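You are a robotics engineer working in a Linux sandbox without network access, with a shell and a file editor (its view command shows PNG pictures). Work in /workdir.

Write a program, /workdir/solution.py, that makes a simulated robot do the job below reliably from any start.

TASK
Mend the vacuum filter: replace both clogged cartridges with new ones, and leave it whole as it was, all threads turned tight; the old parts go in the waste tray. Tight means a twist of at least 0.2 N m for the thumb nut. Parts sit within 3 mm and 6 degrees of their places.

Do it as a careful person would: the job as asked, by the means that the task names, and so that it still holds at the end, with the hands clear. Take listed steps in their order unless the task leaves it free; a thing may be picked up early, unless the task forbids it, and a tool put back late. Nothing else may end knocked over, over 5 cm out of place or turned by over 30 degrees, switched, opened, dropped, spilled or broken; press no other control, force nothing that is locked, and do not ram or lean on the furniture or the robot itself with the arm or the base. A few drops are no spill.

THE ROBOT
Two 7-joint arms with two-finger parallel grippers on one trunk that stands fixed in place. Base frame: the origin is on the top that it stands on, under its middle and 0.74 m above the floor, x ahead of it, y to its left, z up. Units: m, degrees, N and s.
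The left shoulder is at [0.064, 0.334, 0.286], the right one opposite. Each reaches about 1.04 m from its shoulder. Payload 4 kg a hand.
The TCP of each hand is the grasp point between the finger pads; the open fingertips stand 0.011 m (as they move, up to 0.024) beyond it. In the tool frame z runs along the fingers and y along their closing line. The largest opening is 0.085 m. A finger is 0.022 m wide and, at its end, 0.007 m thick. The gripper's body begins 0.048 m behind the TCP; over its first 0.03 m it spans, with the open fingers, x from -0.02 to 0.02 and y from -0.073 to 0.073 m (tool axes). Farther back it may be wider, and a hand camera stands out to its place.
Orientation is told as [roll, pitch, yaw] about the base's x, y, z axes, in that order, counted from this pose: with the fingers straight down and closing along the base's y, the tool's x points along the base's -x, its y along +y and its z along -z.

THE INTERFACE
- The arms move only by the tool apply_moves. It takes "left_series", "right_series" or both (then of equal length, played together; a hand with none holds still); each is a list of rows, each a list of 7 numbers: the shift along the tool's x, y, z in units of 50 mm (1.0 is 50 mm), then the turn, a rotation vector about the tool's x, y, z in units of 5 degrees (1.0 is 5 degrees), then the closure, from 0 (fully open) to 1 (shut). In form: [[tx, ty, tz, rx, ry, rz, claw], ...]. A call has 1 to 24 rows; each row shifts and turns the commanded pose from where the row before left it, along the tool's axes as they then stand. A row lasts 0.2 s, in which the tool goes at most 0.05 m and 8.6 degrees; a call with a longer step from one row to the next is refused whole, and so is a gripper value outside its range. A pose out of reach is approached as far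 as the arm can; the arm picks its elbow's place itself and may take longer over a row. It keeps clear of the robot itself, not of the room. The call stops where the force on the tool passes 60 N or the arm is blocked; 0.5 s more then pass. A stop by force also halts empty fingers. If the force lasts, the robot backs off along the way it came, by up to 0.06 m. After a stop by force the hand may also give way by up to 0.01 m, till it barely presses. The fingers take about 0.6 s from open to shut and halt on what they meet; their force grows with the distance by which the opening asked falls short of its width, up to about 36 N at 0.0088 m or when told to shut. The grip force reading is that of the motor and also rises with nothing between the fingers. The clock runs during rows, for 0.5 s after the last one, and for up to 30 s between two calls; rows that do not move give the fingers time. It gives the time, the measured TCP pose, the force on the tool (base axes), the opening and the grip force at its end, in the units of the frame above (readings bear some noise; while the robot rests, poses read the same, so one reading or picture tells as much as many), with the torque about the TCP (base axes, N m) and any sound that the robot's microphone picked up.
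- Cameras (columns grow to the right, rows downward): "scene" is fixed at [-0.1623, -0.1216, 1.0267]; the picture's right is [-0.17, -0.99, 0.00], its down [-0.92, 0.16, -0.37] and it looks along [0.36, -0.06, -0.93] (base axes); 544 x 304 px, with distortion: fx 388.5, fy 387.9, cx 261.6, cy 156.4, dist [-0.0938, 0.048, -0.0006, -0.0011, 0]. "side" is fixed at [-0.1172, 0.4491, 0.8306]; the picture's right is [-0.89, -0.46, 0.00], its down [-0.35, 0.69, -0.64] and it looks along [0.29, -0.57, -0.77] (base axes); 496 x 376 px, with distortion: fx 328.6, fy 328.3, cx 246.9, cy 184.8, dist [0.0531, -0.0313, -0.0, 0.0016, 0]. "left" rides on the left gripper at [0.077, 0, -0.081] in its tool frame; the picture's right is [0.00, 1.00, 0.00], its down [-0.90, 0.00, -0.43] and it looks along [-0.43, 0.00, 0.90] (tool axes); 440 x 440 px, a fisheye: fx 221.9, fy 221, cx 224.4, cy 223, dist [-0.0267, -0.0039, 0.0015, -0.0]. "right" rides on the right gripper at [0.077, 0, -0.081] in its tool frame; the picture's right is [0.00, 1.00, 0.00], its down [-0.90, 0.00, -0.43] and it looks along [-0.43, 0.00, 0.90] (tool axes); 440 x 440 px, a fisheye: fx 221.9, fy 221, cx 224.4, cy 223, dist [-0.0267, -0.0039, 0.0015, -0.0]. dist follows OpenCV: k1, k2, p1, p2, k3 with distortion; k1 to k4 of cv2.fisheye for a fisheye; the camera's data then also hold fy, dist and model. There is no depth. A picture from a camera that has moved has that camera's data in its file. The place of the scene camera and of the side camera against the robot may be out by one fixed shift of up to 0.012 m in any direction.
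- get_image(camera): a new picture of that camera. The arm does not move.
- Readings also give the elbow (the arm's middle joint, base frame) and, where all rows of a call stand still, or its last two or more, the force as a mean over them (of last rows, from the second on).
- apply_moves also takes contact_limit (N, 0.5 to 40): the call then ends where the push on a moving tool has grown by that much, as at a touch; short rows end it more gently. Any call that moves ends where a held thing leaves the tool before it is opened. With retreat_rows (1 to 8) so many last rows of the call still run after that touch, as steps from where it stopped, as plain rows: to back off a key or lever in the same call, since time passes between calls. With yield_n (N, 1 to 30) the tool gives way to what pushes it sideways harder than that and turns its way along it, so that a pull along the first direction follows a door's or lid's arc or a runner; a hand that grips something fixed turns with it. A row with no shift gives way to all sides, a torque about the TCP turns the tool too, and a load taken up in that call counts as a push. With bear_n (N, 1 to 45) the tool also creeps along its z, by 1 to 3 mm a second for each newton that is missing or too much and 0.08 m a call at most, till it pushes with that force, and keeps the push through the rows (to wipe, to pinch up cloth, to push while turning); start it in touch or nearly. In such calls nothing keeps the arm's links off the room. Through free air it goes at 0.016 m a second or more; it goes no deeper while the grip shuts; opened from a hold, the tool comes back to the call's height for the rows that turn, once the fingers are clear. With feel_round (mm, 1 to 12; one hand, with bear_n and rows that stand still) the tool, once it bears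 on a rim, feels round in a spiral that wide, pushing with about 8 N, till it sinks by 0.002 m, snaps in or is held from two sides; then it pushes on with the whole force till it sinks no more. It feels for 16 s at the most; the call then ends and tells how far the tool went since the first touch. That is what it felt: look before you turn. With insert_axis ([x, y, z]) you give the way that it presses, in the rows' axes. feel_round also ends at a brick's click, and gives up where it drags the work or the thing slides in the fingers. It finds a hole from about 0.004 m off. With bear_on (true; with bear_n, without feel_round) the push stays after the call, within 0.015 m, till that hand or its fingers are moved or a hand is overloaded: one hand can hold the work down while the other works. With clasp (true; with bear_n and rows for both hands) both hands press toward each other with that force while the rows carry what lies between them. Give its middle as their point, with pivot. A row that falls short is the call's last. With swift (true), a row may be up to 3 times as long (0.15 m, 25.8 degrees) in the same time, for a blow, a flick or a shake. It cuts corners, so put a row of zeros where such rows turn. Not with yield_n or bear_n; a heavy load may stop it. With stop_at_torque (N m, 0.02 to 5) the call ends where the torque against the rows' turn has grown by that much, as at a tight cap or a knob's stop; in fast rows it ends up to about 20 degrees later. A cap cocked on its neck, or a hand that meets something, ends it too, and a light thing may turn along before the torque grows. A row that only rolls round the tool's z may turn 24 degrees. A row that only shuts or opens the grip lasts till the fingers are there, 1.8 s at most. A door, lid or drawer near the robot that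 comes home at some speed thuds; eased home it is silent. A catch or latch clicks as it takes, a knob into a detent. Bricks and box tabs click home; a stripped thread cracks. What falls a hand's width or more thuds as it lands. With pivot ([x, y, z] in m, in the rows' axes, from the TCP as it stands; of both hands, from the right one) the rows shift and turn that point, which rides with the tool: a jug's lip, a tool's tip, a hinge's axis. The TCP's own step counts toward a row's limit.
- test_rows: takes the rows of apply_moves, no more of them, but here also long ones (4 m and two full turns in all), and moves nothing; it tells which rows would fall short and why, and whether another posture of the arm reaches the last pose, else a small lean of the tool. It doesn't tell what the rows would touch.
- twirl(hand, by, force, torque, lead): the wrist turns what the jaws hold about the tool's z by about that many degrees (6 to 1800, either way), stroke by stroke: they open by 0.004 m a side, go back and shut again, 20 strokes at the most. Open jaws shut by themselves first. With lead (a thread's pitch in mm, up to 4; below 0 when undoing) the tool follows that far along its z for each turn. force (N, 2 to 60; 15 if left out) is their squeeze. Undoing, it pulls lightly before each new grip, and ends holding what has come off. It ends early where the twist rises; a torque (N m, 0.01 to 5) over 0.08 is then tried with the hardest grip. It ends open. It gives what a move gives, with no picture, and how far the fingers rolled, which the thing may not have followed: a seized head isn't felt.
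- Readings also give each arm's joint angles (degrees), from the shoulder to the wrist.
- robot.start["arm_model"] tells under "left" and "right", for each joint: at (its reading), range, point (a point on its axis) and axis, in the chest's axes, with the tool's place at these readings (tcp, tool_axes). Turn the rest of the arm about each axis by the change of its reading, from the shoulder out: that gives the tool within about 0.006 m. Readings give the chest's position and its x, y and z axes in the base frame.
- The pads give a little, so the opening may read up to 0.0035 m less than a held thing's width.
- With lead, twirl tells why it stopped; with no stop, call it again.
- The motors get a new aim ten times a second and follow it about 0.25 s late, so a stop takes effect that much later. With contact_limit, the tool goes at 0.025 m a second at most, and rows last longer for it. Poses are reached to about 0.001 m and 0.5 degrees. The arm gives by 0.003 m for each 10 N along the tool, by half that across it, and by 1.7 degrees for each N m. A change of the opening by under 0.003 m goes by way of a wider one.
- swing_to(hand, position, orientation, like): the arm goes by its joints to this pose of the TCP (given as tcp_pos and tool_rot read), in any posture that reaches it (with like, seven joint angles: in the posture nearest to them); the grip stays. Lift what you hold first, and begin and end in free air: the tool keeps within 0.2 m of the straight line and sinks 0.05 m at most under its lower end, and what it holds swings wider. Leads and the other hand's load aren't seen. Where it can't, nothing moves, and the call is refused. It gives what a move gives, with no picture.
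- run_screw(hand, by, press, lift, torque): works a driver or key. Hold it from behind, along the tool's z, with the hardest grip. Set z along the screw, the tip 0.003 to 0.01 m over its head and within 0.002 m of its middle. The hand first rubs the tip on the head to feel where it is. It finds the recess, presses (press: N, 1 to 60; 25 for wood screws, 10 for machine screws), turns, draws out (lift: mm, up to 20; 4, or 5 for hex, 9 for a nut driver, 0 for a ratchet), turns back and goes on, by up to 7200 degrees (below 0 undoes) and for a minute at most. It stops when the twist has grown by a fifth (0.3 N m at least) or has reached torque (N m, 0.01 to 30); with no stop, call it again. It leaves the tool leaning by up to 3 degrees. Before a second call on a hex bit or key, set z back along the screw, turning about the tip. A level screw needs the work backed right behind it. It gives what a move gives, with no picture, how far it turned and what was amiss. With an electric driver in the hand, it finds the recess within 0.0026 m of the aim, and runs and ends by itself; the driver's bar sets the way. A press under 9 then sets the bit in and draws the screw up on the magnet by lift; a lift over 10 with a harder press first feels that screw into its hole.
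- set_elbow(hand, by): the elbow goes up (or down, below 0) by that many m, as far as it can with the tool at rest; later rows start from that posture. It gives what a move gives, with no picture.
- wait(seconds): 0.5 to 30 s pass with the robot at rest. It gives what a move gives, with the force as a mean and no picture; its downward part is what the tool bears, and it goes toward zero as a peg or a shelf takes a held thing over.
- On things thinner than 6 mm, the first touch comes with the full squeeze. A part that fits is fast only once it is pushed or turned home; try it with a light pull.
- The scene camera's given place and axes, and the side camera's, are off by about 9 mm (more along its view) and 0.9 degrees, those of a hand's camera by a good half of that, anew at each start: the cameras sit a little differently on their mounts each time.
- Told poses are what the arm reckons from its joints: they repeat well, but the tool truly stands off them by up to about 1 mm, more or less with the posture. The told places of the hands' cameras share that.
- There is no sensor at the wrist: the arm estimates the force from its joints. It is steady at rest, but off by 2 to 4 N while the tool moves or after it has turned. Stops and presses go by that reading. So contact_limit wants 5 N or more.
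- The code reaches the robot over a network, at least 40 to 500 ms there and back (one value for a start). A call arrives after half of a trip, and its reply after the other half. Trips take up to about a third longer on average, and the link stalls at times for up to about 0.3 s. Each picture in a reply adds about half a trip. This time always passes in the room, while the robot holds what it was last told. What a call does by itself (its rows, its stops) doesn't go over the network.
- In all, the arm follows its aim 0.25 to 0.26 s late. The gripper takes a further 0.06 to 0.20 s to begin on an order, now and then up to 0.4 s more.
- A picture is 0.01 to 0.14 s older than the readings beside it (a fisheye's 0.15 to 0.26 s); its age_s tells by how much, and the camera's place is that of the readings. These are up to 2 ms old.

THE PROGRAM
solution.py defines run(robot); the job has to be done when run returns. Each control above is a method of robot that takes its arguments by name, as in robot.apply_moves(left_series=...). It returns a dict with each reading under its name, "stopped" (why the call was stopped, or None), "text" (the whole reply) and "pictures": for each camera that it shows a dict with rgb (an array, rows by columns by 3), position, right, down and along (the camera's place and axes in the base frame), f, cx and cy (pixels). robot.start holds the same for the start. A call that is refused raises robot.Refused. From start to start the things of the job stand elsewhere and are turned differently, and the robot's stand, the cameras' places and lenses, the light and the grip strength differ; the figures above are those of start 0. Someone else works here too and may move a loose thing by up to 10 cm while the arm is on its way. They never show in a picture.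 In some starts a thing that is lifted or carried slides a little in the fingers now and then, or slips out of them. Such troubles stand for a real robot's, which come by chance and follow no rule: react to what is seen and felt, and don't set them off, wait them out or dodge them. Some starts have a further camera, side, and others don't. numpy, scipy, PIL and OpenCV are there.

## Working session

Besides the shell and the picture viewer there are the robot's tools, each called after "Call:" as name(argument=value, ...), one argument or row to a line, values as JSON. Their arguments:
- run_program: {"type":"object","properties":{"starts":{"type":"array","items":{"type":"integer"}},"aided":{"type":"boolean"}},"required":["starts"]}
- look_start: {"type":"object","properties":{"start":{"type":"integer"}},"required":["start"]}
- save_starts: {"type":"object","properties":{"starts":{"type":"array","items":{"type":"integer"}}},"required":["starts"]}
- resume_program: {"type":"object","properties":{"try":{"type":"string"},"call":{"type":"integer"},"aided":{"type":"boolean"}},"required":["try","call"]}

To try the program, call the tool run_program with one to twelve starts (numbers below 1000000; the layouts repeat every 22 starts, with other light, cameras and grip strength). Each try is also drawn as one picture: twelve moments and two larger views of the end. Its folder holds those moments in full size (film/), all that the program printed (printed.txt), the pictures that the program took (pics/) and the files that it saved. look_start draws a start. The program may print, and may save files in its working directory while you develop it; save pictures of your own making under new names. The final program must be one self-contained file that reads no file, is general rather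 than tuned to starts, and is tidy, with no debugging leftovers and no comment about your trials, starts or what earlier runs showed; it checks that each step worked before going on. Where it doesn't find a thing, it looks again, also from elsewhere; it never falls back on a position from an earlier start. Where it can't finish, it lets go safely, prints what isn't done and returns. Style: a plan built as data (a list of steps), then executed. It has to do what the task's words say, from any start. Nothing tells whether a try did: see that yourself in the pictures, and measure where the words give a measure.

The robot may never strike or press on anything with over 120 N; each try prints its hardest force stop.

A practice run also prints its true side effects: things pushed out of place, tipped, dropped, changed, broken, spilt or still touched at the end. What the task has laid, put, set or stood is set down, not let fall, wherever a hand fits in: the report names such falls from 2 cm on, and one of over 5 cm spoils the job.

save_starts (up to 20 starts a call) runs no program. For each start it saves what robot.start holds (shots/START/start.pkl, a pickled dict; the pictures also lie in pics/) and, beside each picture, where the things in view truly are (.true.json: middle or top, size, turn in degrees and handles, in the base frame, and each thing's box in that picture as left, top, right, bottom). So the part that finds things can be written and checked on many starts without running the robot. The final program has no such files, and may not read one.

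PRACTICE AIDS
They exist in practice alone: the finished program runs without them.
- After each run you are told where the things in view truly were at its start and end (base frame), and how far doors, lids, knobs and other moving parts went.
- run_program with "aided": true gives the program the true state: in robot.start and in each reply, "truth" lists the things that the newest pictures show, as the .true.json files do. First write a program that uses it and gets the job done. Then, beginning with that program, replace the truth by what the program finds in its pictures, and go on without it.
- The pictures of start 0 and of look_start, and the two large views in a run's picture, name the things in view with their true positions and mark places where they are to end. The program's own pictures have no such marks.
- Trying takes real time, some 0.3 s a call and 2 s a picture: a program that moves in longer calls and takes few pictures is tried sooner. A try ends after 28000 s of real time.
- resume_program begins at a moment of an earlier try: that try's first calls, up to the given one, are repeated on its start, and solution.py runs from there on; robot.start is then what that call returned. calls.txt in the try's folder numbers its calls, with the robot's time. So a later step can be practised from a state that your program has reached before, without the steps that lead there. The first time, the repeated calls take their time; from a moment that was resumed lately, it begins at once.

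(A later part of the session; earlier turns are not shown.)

Call:
run_program(
  starts=[25,33,34,35,41,43],
  aided=true,
)

```text
start 25: the program ran to its end; ended at 2167 s after 993 calls; force stops 0; side effects: none; picture: runs/022_start25/film.png
truly, at the start (base frame, m): filter manifold middle [0.148, -0.016, 0.058], turned -96.0 degrees; new cartridge middle [-0.001, -0.102, 0.028], turned -123.0 degrees; filter bowl middle [0.152, 0.026, 0.064], turned -96.0 degrees; new cartridge middle [0.027, -0.186, 0.028], turned -105.0 degrees; filter bowl middle [0.143, -0.057, 0.064], turned -96.0 degrees; filter yoke middle [0.148, -0.016, 0.104], turned -96.0 degrees; thumb nut middle [0.157, 0.078, 0.119], turned -96.0 degrees; thumb nut middle [0.138, -0.109, 0.119], turned -96.0 degrees; clogged cartridge middle [0.152, 0.026, 0.063], turned -96.0 degrees; clogged cartridge middle [0.143, -0.057, 0.063], turned -96.0 degrees; waste tray top [0.263, 0.329, 0.004], turned -99.0 degrees; leaflet middle [0.358, -0.023, 0.133], turned -91.0 degrees; waste tray middle [0.263, 0.329, 0.015], turned -99.0 degrees
truly, at the end (base frame, m): filter manifold middle [0.149, -0.016, 0.058], turned -97.0 degrees; new cartridge middle [0.155, 0.026, 0.063], turned -168.0 degrees; filter bowl middle [0.155, 0.026, 0.064], turned 118.0 degrees; new cartridge middle [0.145, -0.057, 0.063], turned 45.0 degrees; filter bowl middle [0.145, -0.057, 0.064], turned -78.0 degrees; filter yoke middle [0.149, -0.016, 0.104], turned -97.0 degrees; thumb nut middle [0.16, 0.078, 0.119], turned 22.0 degrees; thumb nut middle [0.138, -0.109, 0.119], turned 11.0 degrees; clogged cartridge middle [0.27, 0.37, 0.032], turned -138.0 degrees; clogged cartridge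 middle [0.255, 0.292, 0.032], turned -111.0 degrees; waste tray top [0.263, 0.329, 0.004], turned -99.0 degrees; leaflet middle [0.358, -0.023, 0.133], turned -91.0 degrees
truly, parts that move: door lever turns from 0 (shut) to 40 (open) degrees: -0 at the start, -0 to -0 on the way, -0 at the end; brown mailer left inner wall turns from 90 (shut) to 0 (open) degrees: 0 at the start, 0 to 0 on the way, 0 at the end; brown mailer left wall top turns from 90 (shut) to 0 (open) degrees: -0 at the start, -0 to -0 on the way, -0 at the end
1211 put the second bowl back: bowl 2 slipped out of the fingers
2037 nut 2 is tight: 0.40 N m
2151 nut 1 is tight: 0.32 N m
2166 The filter is mended. [] 81 views

start 33: the program ran to its end; ended at 1991 s after 1084 calls; force stops 0; side effects: none; picture: runs/022_start33/film.png
truly, at the start (base frame, m): filter manifold middle [0.194, 0.139, 0.058], turned -99.0 degrees; new cartridge middle [0.168, -0.141, 0.028], turned -108.0 degrees; filter bowl middle [0.201, 0.181, 0.064], turned -99.0 degrees; new cartridge middle [0.073, -0.224, 0.028], turned -82.0 degrees; filter bowl middle [0.188, 0.098, 0.064], turned -99.0 degrees; filter yoke middle [0.194, 0.139, 0.104], turned -99.0 degrees; thumb nut middle [0.209, 0.232, 0.119], turned -99.0 degrees; thumb nut middle [0.18, 0.047, 0.119], turned -99.0 degrees; clogged cartridge middle [0.201, 0.181, 0.063], turned -99.0 degrees; clogged cartridge middle [0.188, 0.098, 0.063], turned -99.0 degrees; waste tray top [0.21, 0.423, 0.004], turned -72.0 degrees; leaflet middle [0.413, 0.145, 0.133], turned -92.0 degrees; door lever middle [0.464, 0.861, 0.281], turned to -0.0 degrees (shut 0.0, open 40.0); waste tray middle [0.21, 0.423, 0.015], turned -72.0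 degrees
truly, at the end (base frame, m): filter manifold middle [0.205, 0.144, 0.058], turned -97.0 degrees; new cartridge middle [0.201, 0.103, 0.063], turned 63.0 degrees; filter bowl middle [0.21, 0.186, 0.064], turned -157.0 degrees; new cartridge middle [0.211, 0.186, 0.063], turned -109.0 degrees; filter bowl middle [0.2, 0.103, 0.064], turned -97.0 degrees; filter yoke middle [0.205, 0.145, 0.104], turned -97.0 degrees; thumb nut middle [0.216, 0.238, 0.119], turned -160.0 degrees; thumb nut middle [0.194, 0.051, 0.119], turned 31.0 degrees; clogged cartridge middle [0.196, 0.464, 0.032], turned -116.0 degrees; clogged cartridge middle [0.22, 0.382, 0.032], turned 64.0 degrees; waste tray top [0.21, 0.423, 0.004], turned -72.0 degrees; leaflet middle [0.413, 0.145, 0.133], turned -92.0 degrees
truly, parts that move: door lever turns from 0 (shut) to 40 (open) degrees: -0 at the start, -0 to -0 on the way, -0 at the end; brown mailer left inner wall turns from 90 (shut) to 0 (open) degrees: 0 at the start, 0 to 0 on the way, 0 at the end; brown mailer left outer wall turns from 90 (shut) to 0 (open) degrees: -0 at the start, -0 to -0 on the way, -0 at the end; brown mailer left wall top turns from 90 (shut) to 0 (open) degrees: -0 at the start, -0 to -0 on the way, -0 at the end; brown mailer left back ear turns from 90 (shut) to 0 (open) degrees: 0 at the start, 0 to 0 on the way, 0 at the end
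829 fit the first new cartridge: new cartridge 1 slipped out of the fingers
884 fit the first new cartridge: the fingers met something on the way down to new cartridge 1
1236 put the second bowl back: bowl 2 is not where it was
1895 nut 2 is tight: 0.46 N m
1981 nut 1 is tight: 0.54 N m
1990 The filter is mended. [] 92 views

start 34: the program ran to its end; ended at 1870 s after 1061 calls; force stops 0; side effects: none; picture: runs/022_start34/film.png
truly, at the start (base frame, m): filter manifold middle [0.181, 0.138, 0.058], turned -99.0 degrees; new cartridge middle [0.08, -0.079, 0.028], turned -122.0 degrees; filter bowl middle [0.187, 0.18, 0.064], turned -99.0 degrees; new cartridge middle [0.191, -0.091, 0.028], turned -93.0 degrees; filter bowl middle [0.174, 0.097, 0.064], turned -99.0 degrees; filter yoke middle [0.181, 0.138, 0.104], turned -99.0 degrees; thumb nut middle [0.195, 0.231, 0.119], turned -99.0 degrees; thumb nut middle [0.166, 0.046, 0.119], turned -99.0 degrees; clogged cartridge middle [0.187, 0.18, 0.063], turned -99.0 degrees; clogged cartridge middle [0.174, 0.097, 0.063], turned -99.0 degrees; waste tray top [0.224, 0.423, 0.004], turned -53.0 degrees; leaflet middle [0.415, 0.082, 0.133], turned -90.0 degrees; waste tray middle [0.224, 0.423, 0.015], turned -53.0 degrees; door lever middle [0.464, 0.861, 0.281], turned to -0.0 degrees (shut 0.0, open 40.0)
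truly, at the end (base frame, m): filter manifold middle [0.18, 0.137, 0.058], turned -99.0 degrees; new cartridge middle [0.173, 0.096, 0.063], turned -137.0 degrees; filter bowl middle [0.186, 0.179, 0.064], turned -99.0 degrees; new cartridge middle [0.186, 0.179, 0.063], turned -49.0 degrees; filter bowl middle [0.173, 0.096, 0.064], turned -145.0 degrees; filter yoke middle [0.179, 0.137, 0.104], turned -99.0 degrees; thumb nut middle [0.195, 0.23, 0.119], turned 26.0 degrees; thumb nut middle [0.165, 0.045, 0.119], turned 17.0 degrees; clogged cartridge middle [0.2, 0.455, 0.032], turned -9.0 degrees; clogged cartridge middle [0.248, 0.392, 0.032], turned 140.0 degrees; waste tray top [0.224, 0.423, 0.004], turned -53.0 degrees; leaflet middle [0.415, 0.082, 0.133], turned -90.0 degrees
truly, parts that move: door lever turns from 0 (shut) to 40 (open) degrees: -0 at the start, -0 to -0 on the way, -0 at the end; brown mailer left outer wall turns from 90 (shut) to 0 (open) degrees: -0 at the start, -0 to -0 on the way, -0 at the end; brown mailer left back ear turns from 90 (shut) to 0 (open) degrees: 0 at the start, 0 to 0 on the way, 0 at the end; brown mailer left lid wing turns from 90 (shut) to 0 (open) degrees: 0 at the start, 0 to 0 on the way, 0 at the end
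1050 [DROP] bowl 1 [0.022 0.193 0.184]
1054 put the first bowl back: bowl 1 slipped out of the fingers
1736 nut 2 is tight: 0.49 N m
1856 nut 1 is tight: 0.32 N m
1869 The filter is mended. [] 81 views

start 35: the program ran to its end; ended at 1696 s after 984 calls; force stops 0; side effects: none; picture: runs/022_start35/film.png
truly, at the start (base frame, m): filter manifold middle [0.172, 0.088, 0.058], turned -76.0 degrees; new cartridge middle [0.039, -0.103, 0.028], turned -87.0 degrees; filter bowl middle [0.162, 0.129, 0.064], turned -76.0 degrees; new cartridge middle [0.124, -0.145, 0.028], turned -116.0 degrees; filter bowl middle [0.182, 0.047, 0.064], turned -76.0 degrees; filter yoke middle [0.172, 0.088, 0.104], turned -76.0 degrees; thumb nut middle [0.15, 0.179, 0.119], turned -76.0 degrees; thumb nut middle [0.195, -0.003, 0.119], turned -76.0 degrees; clogged cartridge middle [0.162, 0.129, 0.063], turned -76.0 degrees; clogged cartridge middle [0.182, 0.047, 0.063], turned -76.0 degrees; waste tray top [0.204, 0.343, 0.004], turned -96.0 degrees; door lever middle [0.464, 0.861, 0.281], turned to -0.0 degrees (shut 0.0, open 40.0); leaflet middle [0.408, 0.173, 0.133], turned -87.0 degrees
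truly, at the end (base frame, m): filter manifold middle [0.168, 0.09, 0.058], turned -76.0 degrees; new cartridge middle [0.179, 0.049, 0.063], turned -91.0 degrees; filter bowl middle [0.158, 0.13, 0.064], turned 166.0 degrees; new cartridge middle [0.158, 0.131, 0.063], turned -163.0 degrees; filter bowl middle [0.179, 0.05, 0.064], turned -96.0 degrees; filter yoke middle [0.168, 0.09, 0.104], turned -76.0 degrees; thumb nut middle [0.145, 0.181, 0.119], turned 72.0 degrees; thumb nut middle [0.191, -0.001, 0.119], turned -130.0 degrees; clogged cartridge middle [0.208, 0.38, 0.032], turned -90.0 degrees; clogged cartridge middle [0.198, 0.306, 0.032], turned -91.0 degrees; waste tray top [0.204, 0.343, 0.004], turned -96.0 degrees
truly, parts that move: door lever turns from 0 (shut) to 40 (open) degrees: -0 at the start, -0 to -0 on the way, -0 at the end; brown mailer left lid wing turns from 90 (shut) to 0 (open) degrees: 0 at the start, 0 to 0 on the way, 0 at the end
839 fit the second new cartridge: new cartridge 2 has been moved
1572 nut 2 is tight: 0.52 N m
1684 nut 1 is tight: 0.57 N m
1695 The filter is mended. [] 76 views

start 41: the program ran to its end; ended at 1850 s after 910 calls; force stops 0; side effects: none; picture: runs/022_start41/film.png
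truly, at the start (base frame, m): filter manifold middle [0.18, 0.136, 0.058], turned -116.0 degrees; new cartridge middle [0.148, -0.109, 0.028], turned -55.0 degrees; filter bowl middle [0.198, 0.174, 0.064], turned -116.0 degrees; new cartridge middle [0.056, -0.169, 0.028], turned -88.0 degrees; filter bowl middle [0.161, 0.099, 0.064], turned -116.0 degrees; filter yoke middle [0.18, 0.136, 0.104], turned -116.0 degrees; thumb nut middle [0.221, 0.221, 0.119], turned -116.0 degrees; thumb nut middle [0.138, 0.052, 0.119], turned -116.0 degrees; clogged cartridge middle [0.198, 0.174, 0.063], turned -116.0 degrees; clogged cartridge middle [0.161, 0.099, 0.063], turned -116.0 degrees; waste tray top [0.228, 0.427, 0.004], turned -77.0 degrees; leaflet middle [0.412, 0.086, 0.133], turned -88.0 degrees; door lever middle [0.464, 0.861, 0.281], turned to -0.0 degrees (shut 0.0, open 40.0); waste tray middle [0.228, 0.427, 0.015], turned -77.0 degrees
truly, at the end (base frame, m): filter manifold middle [0.183, 0.134, 0.058], turned -117.0 degrees; new cartridge middle [0.201, 0.172, 0.063], turned 36.0 degrees; filter bowl middle [0.201, 0.172, 0.064], turned -147.0 degrees; new cartridge middle [0.163, 0.097, 0.063], turned -57.0 degrees; filter bowl middle [0.164, 0.097, 0.064], turned -131.0 degrees; filter yoke middle [0.183, 0.135, 0.104], turned -117.0 degrees; thumb nut middle [0.225, 0.218, 0.119], turned 19.0 degrees; thumb nut middle [0.14, 0.05, 0.119], turned 2.0 degrees; clogged cartridge middle [0.217, 0.468, 0.032], turned -42.0 degrees; clogged cartridge middle [0.238, 0.388, 0.032], turned 123.0 degrees; waste tray top [0.228, 0.428, 0.004], turned -77.0 degrees; leaflet middle [0.412, 0.086, 0.133], turned -88.0 degrees
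truly, parts that move: door lever turns from 0 (shut) to 40 (open) degrees: -0 at the start, -0 to -0 on the way, -0 at the end; brown mailer left back ear turns from 90 (shut) to 0 (open) degrees: 0 at the start, 0 to 0 on the way, 0 at the end; brown mailer left lid wing turns from 90 (shut) to 0 (open) degrees: 0 at the start, 0 to 0 on the way, 0 at the end; brown mailer left inner wall turns from 90 (shut) to 0 (open) degrees: 0 at the start, 0 to 0 on the way, 0 at the end; brown mailer left outer wall turns from 90 (shut) to 0 (open) degrees: -0 at the start, -0 to -0 on the way, -0 at the end; brown mailer left wall top turns from 90 (shut) to 0 (open) degrees: -0 at the start, -0 to -0 on the way, -0 at the end
1724 nut 2 is tight: 0.50 N m
1836 nut 1 is tight: 0.75 N m
1849 The filter is mended. [] 76 views

start 43: the program ran to its end; ended at 2482 s after 1057 calls; force stops 0; side effects: twin bowl on the floor; picture: runs/022_start43/film.png
truly, at the start (base frame, m): filter manifold middle [0.164, 0.101, 0.058], turned -98.0 degrees; new cartridge middle [0.161, -0.107, 0.028], turned -65.0 degrees; filter bowl middle [0.17, 0.143, 0.064], turned -98.0 degrees; new cartridge middle [0.06, -0.096, 0.028], turned -60.0 degrees; filter bowl middle [0.158, 0.06, 0.064], turned -98.0 degrees; filter yoke middle [0.164, 0.101, 0.104], turned -98.0 degrees; thumb nut middle [0.177, 0.194, 0.119], turned -98.0 degrees; thumb nut middle [0.15, 0.008, 0.119], turned -98.0 degrees; clogged cartridge middle [0.17, 0.143, 0.063], turned -98.0 degrees; clogged cartridge middle [0.158, 0.06, 0.063], turned -98.0 degrees; waste tray top [0.237, 0.389, 0.004], turned -122.0 degrees; leaflet middle [0.411, 0.055, 0.133], turned -88.0 degrees;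 door lever middle [0.464, 0.861, 0.281], turned to -0.0 degrees (shut 0.0, open 40.0); waste tray middle [0.237, 0.389, 0.015], turned -122.0 degrees
truly, at the end (base frame, m): filter manifold middle [0.165, 0.1, 0.058], turned -99.0 degrees; new cartridge middle [0.171, 0.142, 0.063], turned -65.0 degrees; filter bowl middle [-0.215, 0.071, -0.706], turned 6.0 degrees; new cartridge middle [0.159, 0.058, 0.063], turned -98.0 degrees; filter bowl middle [0.158, 0.058, 0.064], turned -143.0 degrees; filter yoke middle [0.229, -0.29, 0.006], turned -24.0 degrees; thumb nut middle [0.051, 0.143, 0.009], turned -163.0 degrees; thumb nut middle [0.308, -0.24, 0.009], turned -133.0 degrees; clogged cartridge middle [0.257, 0.423, 0.032], turned -145.0 degrees; clogged cartridge middle [0.217, 0.359, 0.032], turned 38.0 degrees; waste tray top [0.237, 0.389, 0.004], turned -122.0 degrees; leaflet middle [0.411, 0.055, 0.133], turned -88.0 degrees; brown mailer left inner wall middle [-0.019, -0.807, 0.002], turned to 0.0 degrees (shut 90.0, open 0.0); brown mailer left wall top middle [-0.019, -0.834, 0.002], turned to -0.0 degrees (shut 90.0, open 0.0); brown mailer left outer wall middle [-0.019, -0.862, 0.002], turned to -0.0 degrees (shut 90.0, open 0.0); brown mailer left back ear middle [0.056, -0.868, 0.002], turned to 0.0 degrees (shut 90.0, open 0.0)
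truly, parts that move: door lever turns from 0 (shut) to 40 (open) degrees: -0 at the start, -0 to -0 on the way, -0 at the end; brown mailer left lid wing turns from 90 (shut) to 0 (open) degrees: 0 at the start, 0 to 0 on the way, 0 at the end; brown mailer left inner wall turns from 90 (shut) to 0 (open) degrees: 0 at the start, 0 to 0 on the way, 0 at the end; brown mailer left wall top turns from 90 (shut) to 0 (open) degrees: -0 at the start, -0 to -0 on the way, -0 at the end; brown mailer left outer wall turns from 90 (shut) to 0 (open) degrees: -0 at the start, -0 to -0 on the way, -0 at the end; brown mailer left front ear turns from 90 (shut) to 0 (open) degrees: -0 at the start, -0 to -0 on the way, -0 at the end; brown mailer left back ear turns from 90 (shut) to 0 (open) degrees: 0 at the start, 0 to 0 on the way, 0 at the end
736 [DROP] old cartridge 1 [0.158 0.059 0.184]
740 put the first clogged cartridge in the tray: old cartridge 1 slipped out of the fingers
1104 put the second bowl back: bowl 2 has been moved
1238 [DROP] bowl 2 [0.098 0.165 0.184]
1242 put the second bowl back: bowl 2 slipped out of the fingers
1452 put the second bowl back: bowl 2 is nowhere to be seen
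1623 put the second bowl back: bowl 2 is nowhere to be seen
1810 put the second bowl back: bowl 2 is nowhere to be seen
2026 put the second bowl back: bowl 2 is nowhere to be seen
2238 put the second bowl back: bowl 2 is nowhere to be seen
2457 put the second bowl back: bowl 2 is nowhere to be seen
2482 NOT DONE from put the second bowl back
```

```bash
cd /workdir; ls; wc -l src/*; cat /tmp/all1.txt | grep -c .; grep -B4 FAIL /tmp/all1.txt | cut -c1-220 | head -80; grep -c -i "OK" /tmp/all1.txt
```

```text
dev
pics
runs
shots
solution.py
src
src_old
src_v14
src_v15
start0
tab.py
v
  135 src/p0_head.py
   65 src/p1_parts.py
  216 src/p2_vision.py
  180 src/p3_reach.py
  139 src/p4_arm.py
  238 src/p5_bench.py
  574 src/p6_job.py
   53 src/p7_plan.py
 1600 total
391
 1    [moved yoke to [0.052 0.162 0.   ] ]
 1 put the yoke back: no hand could get at yoke
 1    [moved yoke to [-0.001  0.239  0.   ] ]
 4 put the yoke back: the right hand has no free way
 1 1 FAIL r0 r1 r0 r3 r0 r0 r0 l3 l4 r4 r5 r5 r4 r5 r4 l4 l9 r5 r10 r3  sim 1104 cpu 93 []
--
 1    [moved bowl 2 to [0.152 0.333 0.   ] ]
 1 put the second bowl back: bowl 2 has been moved
 1    [moved bowl 2 to [0.216 0.368 0.   ] ]
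 1 put the second bowl back: bowl 2 has been moved
 1 2 FAIL r0 r1 r0 r3 r0 r0 r0 l3 l4 r4 l4 r4 r5 l4 l4 l12 r13 r4 r16  sim 1259 cpu 93 []
--
 1 put the yoke back: no hand could get at yoke
 1    [moved yoke to [0.139 0.325 0.   ] ]
 1 put the yoke back: no hand could get at yoke
 4 put the yoke back: the left hand has no free way
 1 4 FAIL r0 r1 r0 r3 r0 r0 r0 l3 l4 r5 r5 r4 r5 r4 r4 l8 r8 r6 r4 l3  sim 1054 cpu 104 ['hand-yoke@make_way/draw_out/feel_down/line']
--
 1 put the yoke back: tray has been moved
 4 put the yoke back: no hand could get at yoke
 1    [moved nut 2 to [0.24  0.032 0.   ] ]
 1 put the yoke back: nut 2 has been moved
 1 7 FAIL r0 r1 r0 r3 r0 r1 r0 l3 l4 r5 r5 r6 r5 r4 r4 l10 r9 r4 r4 l10  sim 1116 cpu 125 []
--
 1    [moved yoke to [0.097 0.259 0.   ] ]
 1 put the yoke back: yoke has been moved
 1    [moved yoke to [0.126 0.3   0.   ] ]
 2 put the yoke back: no hand could get at yoke
 1 10 FAIL r0 r1 r0 r3 r0 r0 r0 l3 l4 r4 r4 r5 r5 r4 r4 l4 r11 r4 r4 r7  sim 1170 cpu 79 ['hand-yoke@make_way/draw_out/feel_down/line']
--
 1    [moved yoke to [0.061 0.099 0.   ] ]
 1    [moved yoke to [0.086 0.036 0.   ] ]
 1 put the yoke back: yoke has been moved
 3 put the yoke back: no hand could get at yoke
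 1 15 FAIL r0 r1 r0 r3 r0 r0 r0 l3 l4 r4 r5 r4 r4 r4 r4 l9 l5 r4 r21 r8  sim 1134 cpu 111 ['hand-yoke@make_way/draw_out/feel_down/line']
127
```

```bash
cd /workdir; cat src/p0* src/p1* src/p2*
```

```text
"""Mend the vacuum filter: renew both cartridges and leave the filter whole and tight.

The hand cameras find each thing by fitting its outline; a small model of the arms and the
bench picks the hand and its way; PLAN, near the end, lists the steps that run() executes.
Lengths are in m and angles in degrees, in the robot's base frame, unless a name says otherwise.
"""
import copy
import itertools
from collections import namedtuple

import cv2
import numpy as np
from scipy.spatial.transform import Rotation

# ---------------------------------------------------------------- geometry

X, Y, Z = np.eye(3)
FINGERS_DOWN = np.diag([-1.0, 1.0, -1.0])


def unit(v):
    return v / (np.linalg.norm(v, axis=-1, keepdims=True) + 1e-12)


def length(v):
    return np.linalg.norm(v, axis=-1)


def wrap(angle, period=360.0):
    return (angle + period / 2) % period - period / 2


def turn(axis, angle):
    return Rotation.from_rotvec(np.asarray(axis, float) * angle, degrees=True).as_matrix()


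def angle_between(a, b):
    return np.degrees(np.arccos(np.clip((unit(a) * unit(b)).sum(-1), -1, 1)))


def bearing(v):
    return np.degrees(np.arctan2(v[..., 1], v[..., 0]))


class Pose:
    """A place p and axes R (as columns)."""

    def __init__(self, p=(0, 0, 0), R=np.eye(3)):
        self.p, self.R = np.array(p, float), np.array(R, float)

    def __call__(self, points):
        return np.asarray(points, float) @ self.R.T + self.p

    def __mul__(self, other):
        return Pose(self(other.p), self.R @ other.R)

    def inverse(self):
        return Pose(-self.p @ self.R, self.R.T)

    def shifted(self, by):
        return Pose(self.p + by, self.R)

    def at_height(self, z):
        return Pose([self.p[0], self.p[1], z], self.R)

    def nudged(self, step):
        """Shifted by step[:3] and turned about its own place by the rotation vector step[3:]."""
        return Pose(self.p + step[:3], turn(step[3:], 1) @ self.R)

    @property
    def yaw(self):
        return bearing(self.R[:, 0])

    @property
    def tilt(self):
        return angle_between(self.R[:, 2], Z)


def flat(x, y, yaw=0.0, z=0.0):
    return Pose([x, y, z], turn(Z, yaw))


def ring(radius, *heights, x=0.0, count=40):
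    a = np.arange(count) * 2 * np.pi / count
    return np.vstack([np.c_[x + radius * np.cos(a), radius * np.sin(a), np.full(count, z)] for z in heights])


def corners(xs, ys, zs):
    return np.array(list(itertools.product(xs, ys, zs)), float)


def slab(long, wide, *heights):
    return corners((-long / 2, long / 2), (-wide / 2, wide / 2), heights)


def grid(xs, ys, step):
    """Points on the bench, between the limits xs and ys."""
    return corners(np.arange(xs[0], xs[1] + 1e-6, step), np.arange(ys[0], ys[1] + 1e-6, step), [0])


class Solid:
    """A box whose upright edges are rounded by radius; so also a cylinder."""

    def __init__(self, pose, size, radius=0.0):
        self.pose, self.size, self.radius = pose, size, radius
        self.half = np.array(size) / 2 - [radius, radius, 0]

    def moved(self, pose):
        return Solid(pose * self.pose, self.size, self.radius)

    def points(self):
        inner = corners(*zip(-self.half, self.half))
        return self.pose((inner[:, None] + ring(self.radius, 0, count=12)).reshape(-1, 3))

    def distance(self, points):
        x, y, z = np.moveaxis(abs((points - self.pose.p) @ self.pose.R) - self.half, -1, 0)
        side = np.hypot(np.maximum(x, 0), np.maximum(y, 0)) + np.minimum(np.maximum(x, y), 0) - self.radius
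        return np.hypot(np.maximum(side, 0), np.maximum(z, 0)) + np.minimum(np.maximum(side, z), 0)


def standing(size, radius=0.0, x=0.0, y=0.0):
    return Solid(Pose([x, y, size[2] / 2]), size, radius)


def rod(a, b, radius):
    a, b = np.array(a, float), np.array(b, float)
    axes = Rotation.align_vectors([b - a], [Z])[0].as_matrix()
    return Solid(Pose((a + b) / 2, axes), (2 * radius, 2 * radius, length(b - a)), radius)


def tip_reach(opening):
    """How far the fingertips stand beyond the TCP: they swing on links as they shut."""
    return 0.011 + 0.0532 * (np.sqrt(1 - ((opening / 2 - 0.0049) / 0.0572) ** 2) - 0.7536)


# ---------------------------------------------------------------- the things

# A convex piece of a thing's outline: its corner points, and whether it shows as darker, lighter
# or redder than what lies round it, or as a thin dark line. A piece with no shade only hides.
Piece = namedtuple("Piece", "points shade")

# A kind of thing, about the middle of its foot: its size, the solids to keep clear of, its outline,
# the yaws at which to look for it (only one if it is round), and how it may lie after a fall.
Kind = namedtuple("Kind", "size body outline yaws rests", defaults=[()])

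# A way to rest: the tilt, the outline that then shows, and what a match of it counts extra.
Rest = namedtuple("Rest", "tilt outline bonus")

# A part's place on the manifold: how far along it, the height of the part's foot when it is home,
# and the height from which it has to be lowered straight.
Slot = namedtuple("Slot", "x home entry")


def round_kind(width, height, outline, *rests):
    return Kind((width, width, height), [standing((width, width, height), width / 2)], outline, [0], rests)


SEAT, STUD, STUD_TOP, ENDS = 0.042, 0.094, 0.116, (1, -1)
TRAY_FLOOR, PITCH = 0.004, 0.001

KNOB, COLLAR = Piece(ring(0.0128, 0.006, 0.018), "dark"), Piece(ring(0.009, 0, 0.006), "light")
PAD, RIM, LIP = Piece(ring(0.014, 0.068), "dark"), Piece(ring(0.0288, 0, 0.005), "dark"), Piece(ring(0.0283, 0.002), "line")
SOOT = [Piece(ring(0.019, 0, 0.056), "dark")]
CAPS = [Piece(ring(0.019, 0, 0.003), "dark"), Piece(ring(0.013, 0.003, 0.053), None), Piece(ring(0.019, 0.053, 0.056), "dark")]

NUT = round_kind(0.027, 0.018, [KNOB], Rest(90, [KNOB, COLLAR], 0.1), Rest(180, [KNOB, COLLAR], 0.15))
BOWL = round_kind(0.056, 0.068, [LIP, PAD], Rest(90, [RIM, PAD], -0.05), Rest(180, [LIP], -0.1))
CLOGGED = round_kind(0.038, 0.056, SOOT, Rest(90, SOOT, 0))
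FRESH = round_kind(0.038, 0.056, CAPS, Rest(90, CAPS, 0))
YOKE = Kind((0.216, 0.028, 0.012), [standing((0.216, 0.028, 0.012))],
            [Piece(slab(0.216, 0.028, 0, 0.012), "red")], range(-180, 0, 5))
MANIFOLD = Kind((0.264, 0.09, STUD_TOP),
                [standing((0.22, 0.09, 0.03)), standing((0.264, 0.016, 0.024))]
                + [standing((0.006, 0.006, STUD_TOP), 0.003, end * STUD) for end in ENDS]
                + [standing((0.016, 0.016, 0.05), 0.008, end * SEAT) for end in ENDS],
                [Piece(slab(0.22, 0.09, 0.03), "light")]
                + [Piece(ring(0.024, 0.03, 0.035, x=end * SEAT), "dark") for end in ENDS]
                + [Piece(ring(0.003, 0.03, STUD_TOP, x=end * STUD, count=8), None) for end in ENDS], range(-180, 0, 5))
TRAY = Kind((0.16, 0.12, 0.03),
            [standing((0.006, 0.12, 0.03), x=end * 0.077) for end in ENDS]
            + [standing((0.16, 0.006, 0.03), y=end * 0.057) for end in ENDS],
            [Piece(Solid(Pose(0.03 * Z), (0.16, 0.12, 0), 0.01).points(), "light")], range(-180, 0, 5))
LEAFLET = Kind((0.42, 0.193, 0.265),
               [standing((0.42, 0.193, 0.006)), Solid(Pose([0, -0.021, 0.135], turn(X, -30)), (0.42, 0.01, 0.3))],
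               [Piece(np.array([[x, *edge] for x in (-0.21, 0.21) for edge in ((-0.0965, 0.005), (0.054, 0.265))]), "light")],
               range(-135, -44, 3))

NUT_SLOTS = [Slot(end * STUD, 0.11, STUD_TOP) for end in ENDS]
BOWL_SLOTS = [Slot(end * SEAT, 0.03, 0.091) for end in ENDS]
CARTRIDGE_SLOTS = [Slot(end * SEAT, 0.035, 0.053) for end in ENDS]
INVENTORY = {
    "manifold": (MANIFOLD, None), "leaflet": (LEAFLET, None), "tray": (TRAY, None),
    "yoke": (YOKE, Slot(0.0, 0.098, STUD_TOP)),
    **{f"{name} {n}": (kind, slot)
       for name, kind, slots in [("nut", NUT, NUT_SLOTS), ("bowl", BOWL, BOWL_SLOTS),
                                 ("old cartridge", CLOGGED, CARTRIDGE_SLOTS), ("new cartridge", FRESH, CARTRIDGE_SLOTS)]
       for n, slot in enumerate(slots, 1)},
}


# ---------------------------------------------------------------- vision

Fit = namedtuple("Fit", "pose match seen")

SLIDE_AND_TURN = np.array([[*X * 0.02, 0, 0, 0], [*Y * 0.02, 0, 0, 0], [0, 0, 0, *Z * 10]])
ANY_WAY = np.diag([0.02, 0.02, 0.02, 10, 10, 10])
TILE = 0.1
MOUNT_DOUBT = np.array([0.005, 0.005, 0.005, 0.5, 0.5, 0.5])


def hull_from(eye, points):
    """The corner points on the outline of a convex piece as seen from eye, in their order."""
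    rays = unit(points - eye)
    ahead = unit(rays.mean(0))
    right = unit(np.cross(ahead, X if abs(ahead[0]) < 0.7 else Y))
    plane = rays @ np.c_[right, np.cross(ahead, right)] / np.maximum(rays @ ahead, 0.05)[:, None]
    return points[cv2.convexHull(plane.astype(np.float32), returnPoints=False)[:, 0]]


def along(hull, spacing):
    """Evenly spaced points of a closed outline, and its direction at each."""
    sides = np.roll(hull, -1, 0) - hull
    ends = np.cumsum(length(sides))
    count = max(16, int(ends[-1] / spacing))
    at = (np.arange(count) + 0.5) * ends[-1] / count
    side = np.searchsorted(ends, at)
    direction = unit(sides[side])
    return hull[side] + sides[side] - direction * (ends[side] - at)[:, None], direction


def behind(eye, hull, points, margin):
    """Which points are seen inside the outline, or within margin (radians) of it."""
    inward = unit(np.cross(hull - eye, np.roll(hull, -1, 0) - eye))
    return (unit(points - eye) @ inward.T).min(1) > -margin


def gripper_pieces(opening):
    """The gripper as its own camera sees it, in the tool frame."""
    half, tip = opening / 2, tip_reach(opening)
    finger = [np.vstack([corners((-0.011, 0.011), (half, half + 0.008), [tip]),
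                         corners((-0.011, 0.011), (half, half + 0.018), [tip - 0.025, tip - 0.045])]),
              np.vstack([corners((-0.02, 0.02), (half + 0.002, half + 0.034), [tip - 0.04, tip - 0.055]),
                         corners((-0.02, 0.02), (0.006, 0.075), [-0.085])])]
    return finger + [points * [1, -1, 1] for points in finger] + [corners((-0.02, 0.03), (-0.04, 0.04), (-0.06, -0.11))]


class View:
    """One picture of a hand's camera. mount is how far that camera sits off its told place,
    or None while that isn't known."""

    def __init__(self, picture, tool, opening, mount):
        self.picture, self.tool, self.calibrated = picture, tool, mount is not None
        self.hidden = [tool(points) for points in gripper_pieces(opening)]
        r, g, b = cv2.split(cv2.GaussianBlur(picture["rgb"].astype(np.float32), (0, 0), 0.7))
        self.light = 0.6 * r + 0.4 * g
        self.shades = {"light": 0.4 * r + 0.6 * g, "dark": -self.light, "line": -self.light,
                       "red": r - 2.5 * g + 1.5 * b}
        self.set_mount(mount if self.calibrated else np.zeros(6))

    def set_mount(self, mount):
        self.mount, self.camera = mount, self.camera_at(mount)
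        self.eye = self.camera.p
        clear = np.zeros(self.light.shape, np.uint8)
        cv2.circle(clear, (round(self.picture["cx"]), round(self.picture["cy"])), round(1.03 * self.picture["f"]), 1, -1)
        for points in self.hidden:
            outline = [self.project(along(hull_from(self.eye, points), 0.003)[0]).round().astype(np.int32)]
            cv2.fillPoly(clear, outline, 0)
            cv2.polylines(clear, outline, True, 0, 7 if mount.any() else 24)
        self.clear = clear.astype(np.float32)

    def without(self, hidden):
        """The same view, blind where these convex sets of points show."""
        view = copy.copy(self)
        view.hidden = self.hidden + [np.minimum(points, [np.inf, np.inf, self.eye[2] - 0.005]) for points in hidden]
        view.set_mount(self.mount)
        return view

    def camera_at(self, mount):
        told = Pose(self.picture["position"], np.c_[self.picture["right"], self.picture["down"], self.picture["along"]])
        return told * Pose().nudged(mount)

    def project(self, points, camera=None):
        camera = camera or self.camera
        q = (points - camera.p) @ camera.R
        off = np.hypot(q[..., 0], q[..., 1]) + 1e-12
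        angle = np.arctan2(off, q[..., 2])
        scale = angle * np.polyval([*self.picture["dist"][3::-1], 1], np.minimum(angle, 1.6) ** 2) / off
        return q[..., :2] * scale[..., None] * [self.picture["f"], self.picture["fy"]] + [self.picture["cx"], self.picture["cy"]]

    @staticmethod
    def sample(image, pixels):
        grid = np.atleast_3d(pixels.T).T.astype(np.float32)
        return cv2.remap(image, grid[..., 0], grid[..., 1], cv2.INTER_LINEAR).reshape(pixels.shape[:-1])

    def shows(self, pixels):
        return self.sample(self.clear, pixels) > 0.99

    def outline(self, model, pose, spacing=0.014):
        """For each piece of a model: its shade, and those points of its outline that the other
        pieces leave free, with their pixels and outward normals."""
        eye = pose.inverse()(self.eye)
        hulls = [hull_from(eye, piece.points) for piece in model]
        middles = pose([piece.points.mean(0) for piece in model])
        front = middles[:, 2] - 0.02 * length(middles - self.eye)
        for n, piece in enumerate(model):
            if not piece.shade:
                continue
            points, direction = along(hulls[n], spacing * (1 + (piece.shade == "line")) * length(middles[n] - self.eye))
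            free = np.ones(len(points), bool)
            for k, other in enumerate(model):
                alike = other.shade == piece.shade
                if k != n and other.shade != "line" and (alike or front[k] > front[n]):
                    free &= ~behind(eye, hulls[k], points, 0.004 if alike else 0.015)
            if free.any():
                pixels = self.project(pose(points[free]))
                tangents = unit(self.project(pose(points[free] + 1e-4 * direction[free])) - pixels)
                yield piece.shade, points[free], pixels, tangents[:, ::-1] * [1, -1]

    def contrast(self, shade, pixels, normals, width=1.0):
        """How clearly an edge of this shade runs through each pixel; nan where that can't be seen."""
        image = self.shades[shade]
        across = normals * (width + (shade == "line"))
        inner, outer = self.sample(image, pixels - across), self.sample(image, pixels + across)
        drop = 1.5 * (self.sample(image, pixels) - np.maximum(inner, outer)) if shade == "line" else inner - outer
        shown = self.shows(pixels - across) & self.shows(pixels + across)
        return np.where(shown, drop, np.nan), self.sample(self.light, pixels) + 25

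    def edges(self, model, pose, reach):
        """For the visible outline of a model: its points, the nearest fitting edge within reach
        pixels of each, the outward normals and the contrasts; and the share that is in the picture."""
        steps = np.arange(-reach - 0.5, reach + 0.51, 0.5)
        found, expected = [], 0
        for shade, points, pixels, normals in self.outline(model, pose):
            expected += len(points)
            shown = self.shows(pixels + 2 * normals) & self.shows(pixels - 2 * normals)
            if not shown.any():
                continue
            points, pixels, normals = points[shown], pixels[shown], normals[shown]
            drop, light = self.contrast(shade, pixels[:, None] + steps[:, None] * normals[:, None], normals[:, None])
            drop, each = np.nan_to_num(drop), np.arange(len(points))
            best = 1 + (drop * (1 - 0.4 * (steps / reach) ** 2))[:, 1:-1].argmax(1)
            before, peak, after = (drop[each, best + k] for k in (-1, 0, 1))
            shift = steps[best] + np.clip(0.25 * (after - before) / (2 * peak - before - after + 1e-6), -0.5, 0.5)
            found.append((points, pixels + shift[:, None] * normals, normals, peak / light[each, best]))
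        if not found:
            return np.zeros((0, 3)), np.zeros((0, 2)), np.zeros((0, 2)), np.zeros(0), 0.0
        columns = [np.concatenate(column) for column in zip(*found)]
        return (*columns, len(columns[0]) / expected)


def matching_share(agreement, slopes):
    """The share of an outline that agrees with the picture. It has to agree in every direction:
    a long thing that has been shifted lengthwise still fits with its sides, but not with its ends."""
    weights = (unit(slopes) @ ring(1, 0, count=18)[:, :slopes.shape[1]].T) ** 2 + 1e-6
    return min(agreement.mean(), 1.5 * (agreement @ weights / weights.sum(0)).min())


def fit(views, model, pose, freedom, reaches=(5, 3, 2), fit_mount=False):
    """Move a model, by the rows of freedom, till its outline lies on the edges in the views.
    With fit_mount the camera's seat is fitted too, and the views are left with it."""
    count, swell, match, seen = len(freedom), 0.0, 0.0, 0.0
    mount = views[0].mount.copy()
    total = np.r_[np.zeros(count + 1), mount / MOUNT_DOUBT if fit_mount else []]
    for reach in reaches:
        edges = [view.edges(model, pose, reach) for view in views]
        contrast = np.concatenate([edge[3] for edge in edges])
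        if len(contrast) < 8:
            return Fit(pose, 0.0, 0.0)

        def misses(step):
            moved = pose.nudged(step[:count] @ freedom)
            cameras = [view.camera_at(mount + step[-6:] * MOUNT_DOUBT) if fit_mount else None for view in views]
            return np.concatenate([((view.project(moved(points), camera) - pixels) * normals).sum(1)
                                   for view, camera, (points, pixels, normals, _, _) in zip(views, cameras, edges)]
                                  ) + swell + 0.05 * step[count]

        step = np.zeros(len(total))
        miss = misses(step)
        slopes = np.column_stack([(misses(probe * 1e-3) - miss) * 1e3 for probe in np.eye(len(total))])
        trust = np.clip((contrast - 0.04) / 0.12, 0, 1)
        for scale in np.linspace(0.7 * reach, 0.15 * reach + 0.2, 6):
            weighted = slopes.T * (4 * trust / (1 + ((miss + slopes @ step) / scale) ** 2) ** 2)
            step = -np.linalg.solve(weighted @ slopes + np.eye(len(total)), weighted @ miss + total)
        total += step
        pose, swell = pose.nudged(step[:count] @ freedom), swell + 0.05 * step[count]
        if fit_mount:
            mount = mount + step[-6:] * MOUNT_DOUBT
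            for view in views:
                view.set_mount(mount)
        match = matching_share(trust * np.clip(2 - abs(miss + slopes @ step) / 0.7, 0, 1), slopes[:, :min(count, 2)])
        seen = np.mean([edge[4] for edge in edges])
    return Fit(pose, match, seen)


def scan(view, bare, model, attitudes, tiles, count=4):
    """The likeliest few poses of a model that rests in one of the attitudes on one of the tiles,
    at a place which the view bare shows."""
    guesses = []
    for tile in tiles:
        shifts = grid((-TILE / 2, TILE / 2), (-TILE / 2, TILE / 2), 0.011 * length(tile - view.eye))
        shifts = shifts[bare.shows(view.project(tile + shifts))]
        if not len(shifts):
            continue
        for attitude in attitudes:
            pose, votes = attitude.shifted(tile), []
            for shade, points, pixels, normals in view.outline(model, pose, 0.05):
                slopes = np.array([view.project(pose(points) + 1e-3 * axis) - pixels for axis in (X, Y)]) * 1e3
                moved = (pixels + np.tensordot(shifts[:, :2], slopes, 1)).astype(np.float32)
                drop, light = view.contrast(shade, moved, normals.astype(np.float32), 2.0)
                votes.append(np.nan_to_num(np.clip(drop / light / 0.3, -0.3, 1)))
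            if votes:
                score = np.hstack(votes).mean(1)
                guesses.append((score.max(), pose.shifted(shifts[score.argmax()])))
    return [pose for _, pose in sorted(guesses, key=lambda guess: -guess[0])[:count]]
```

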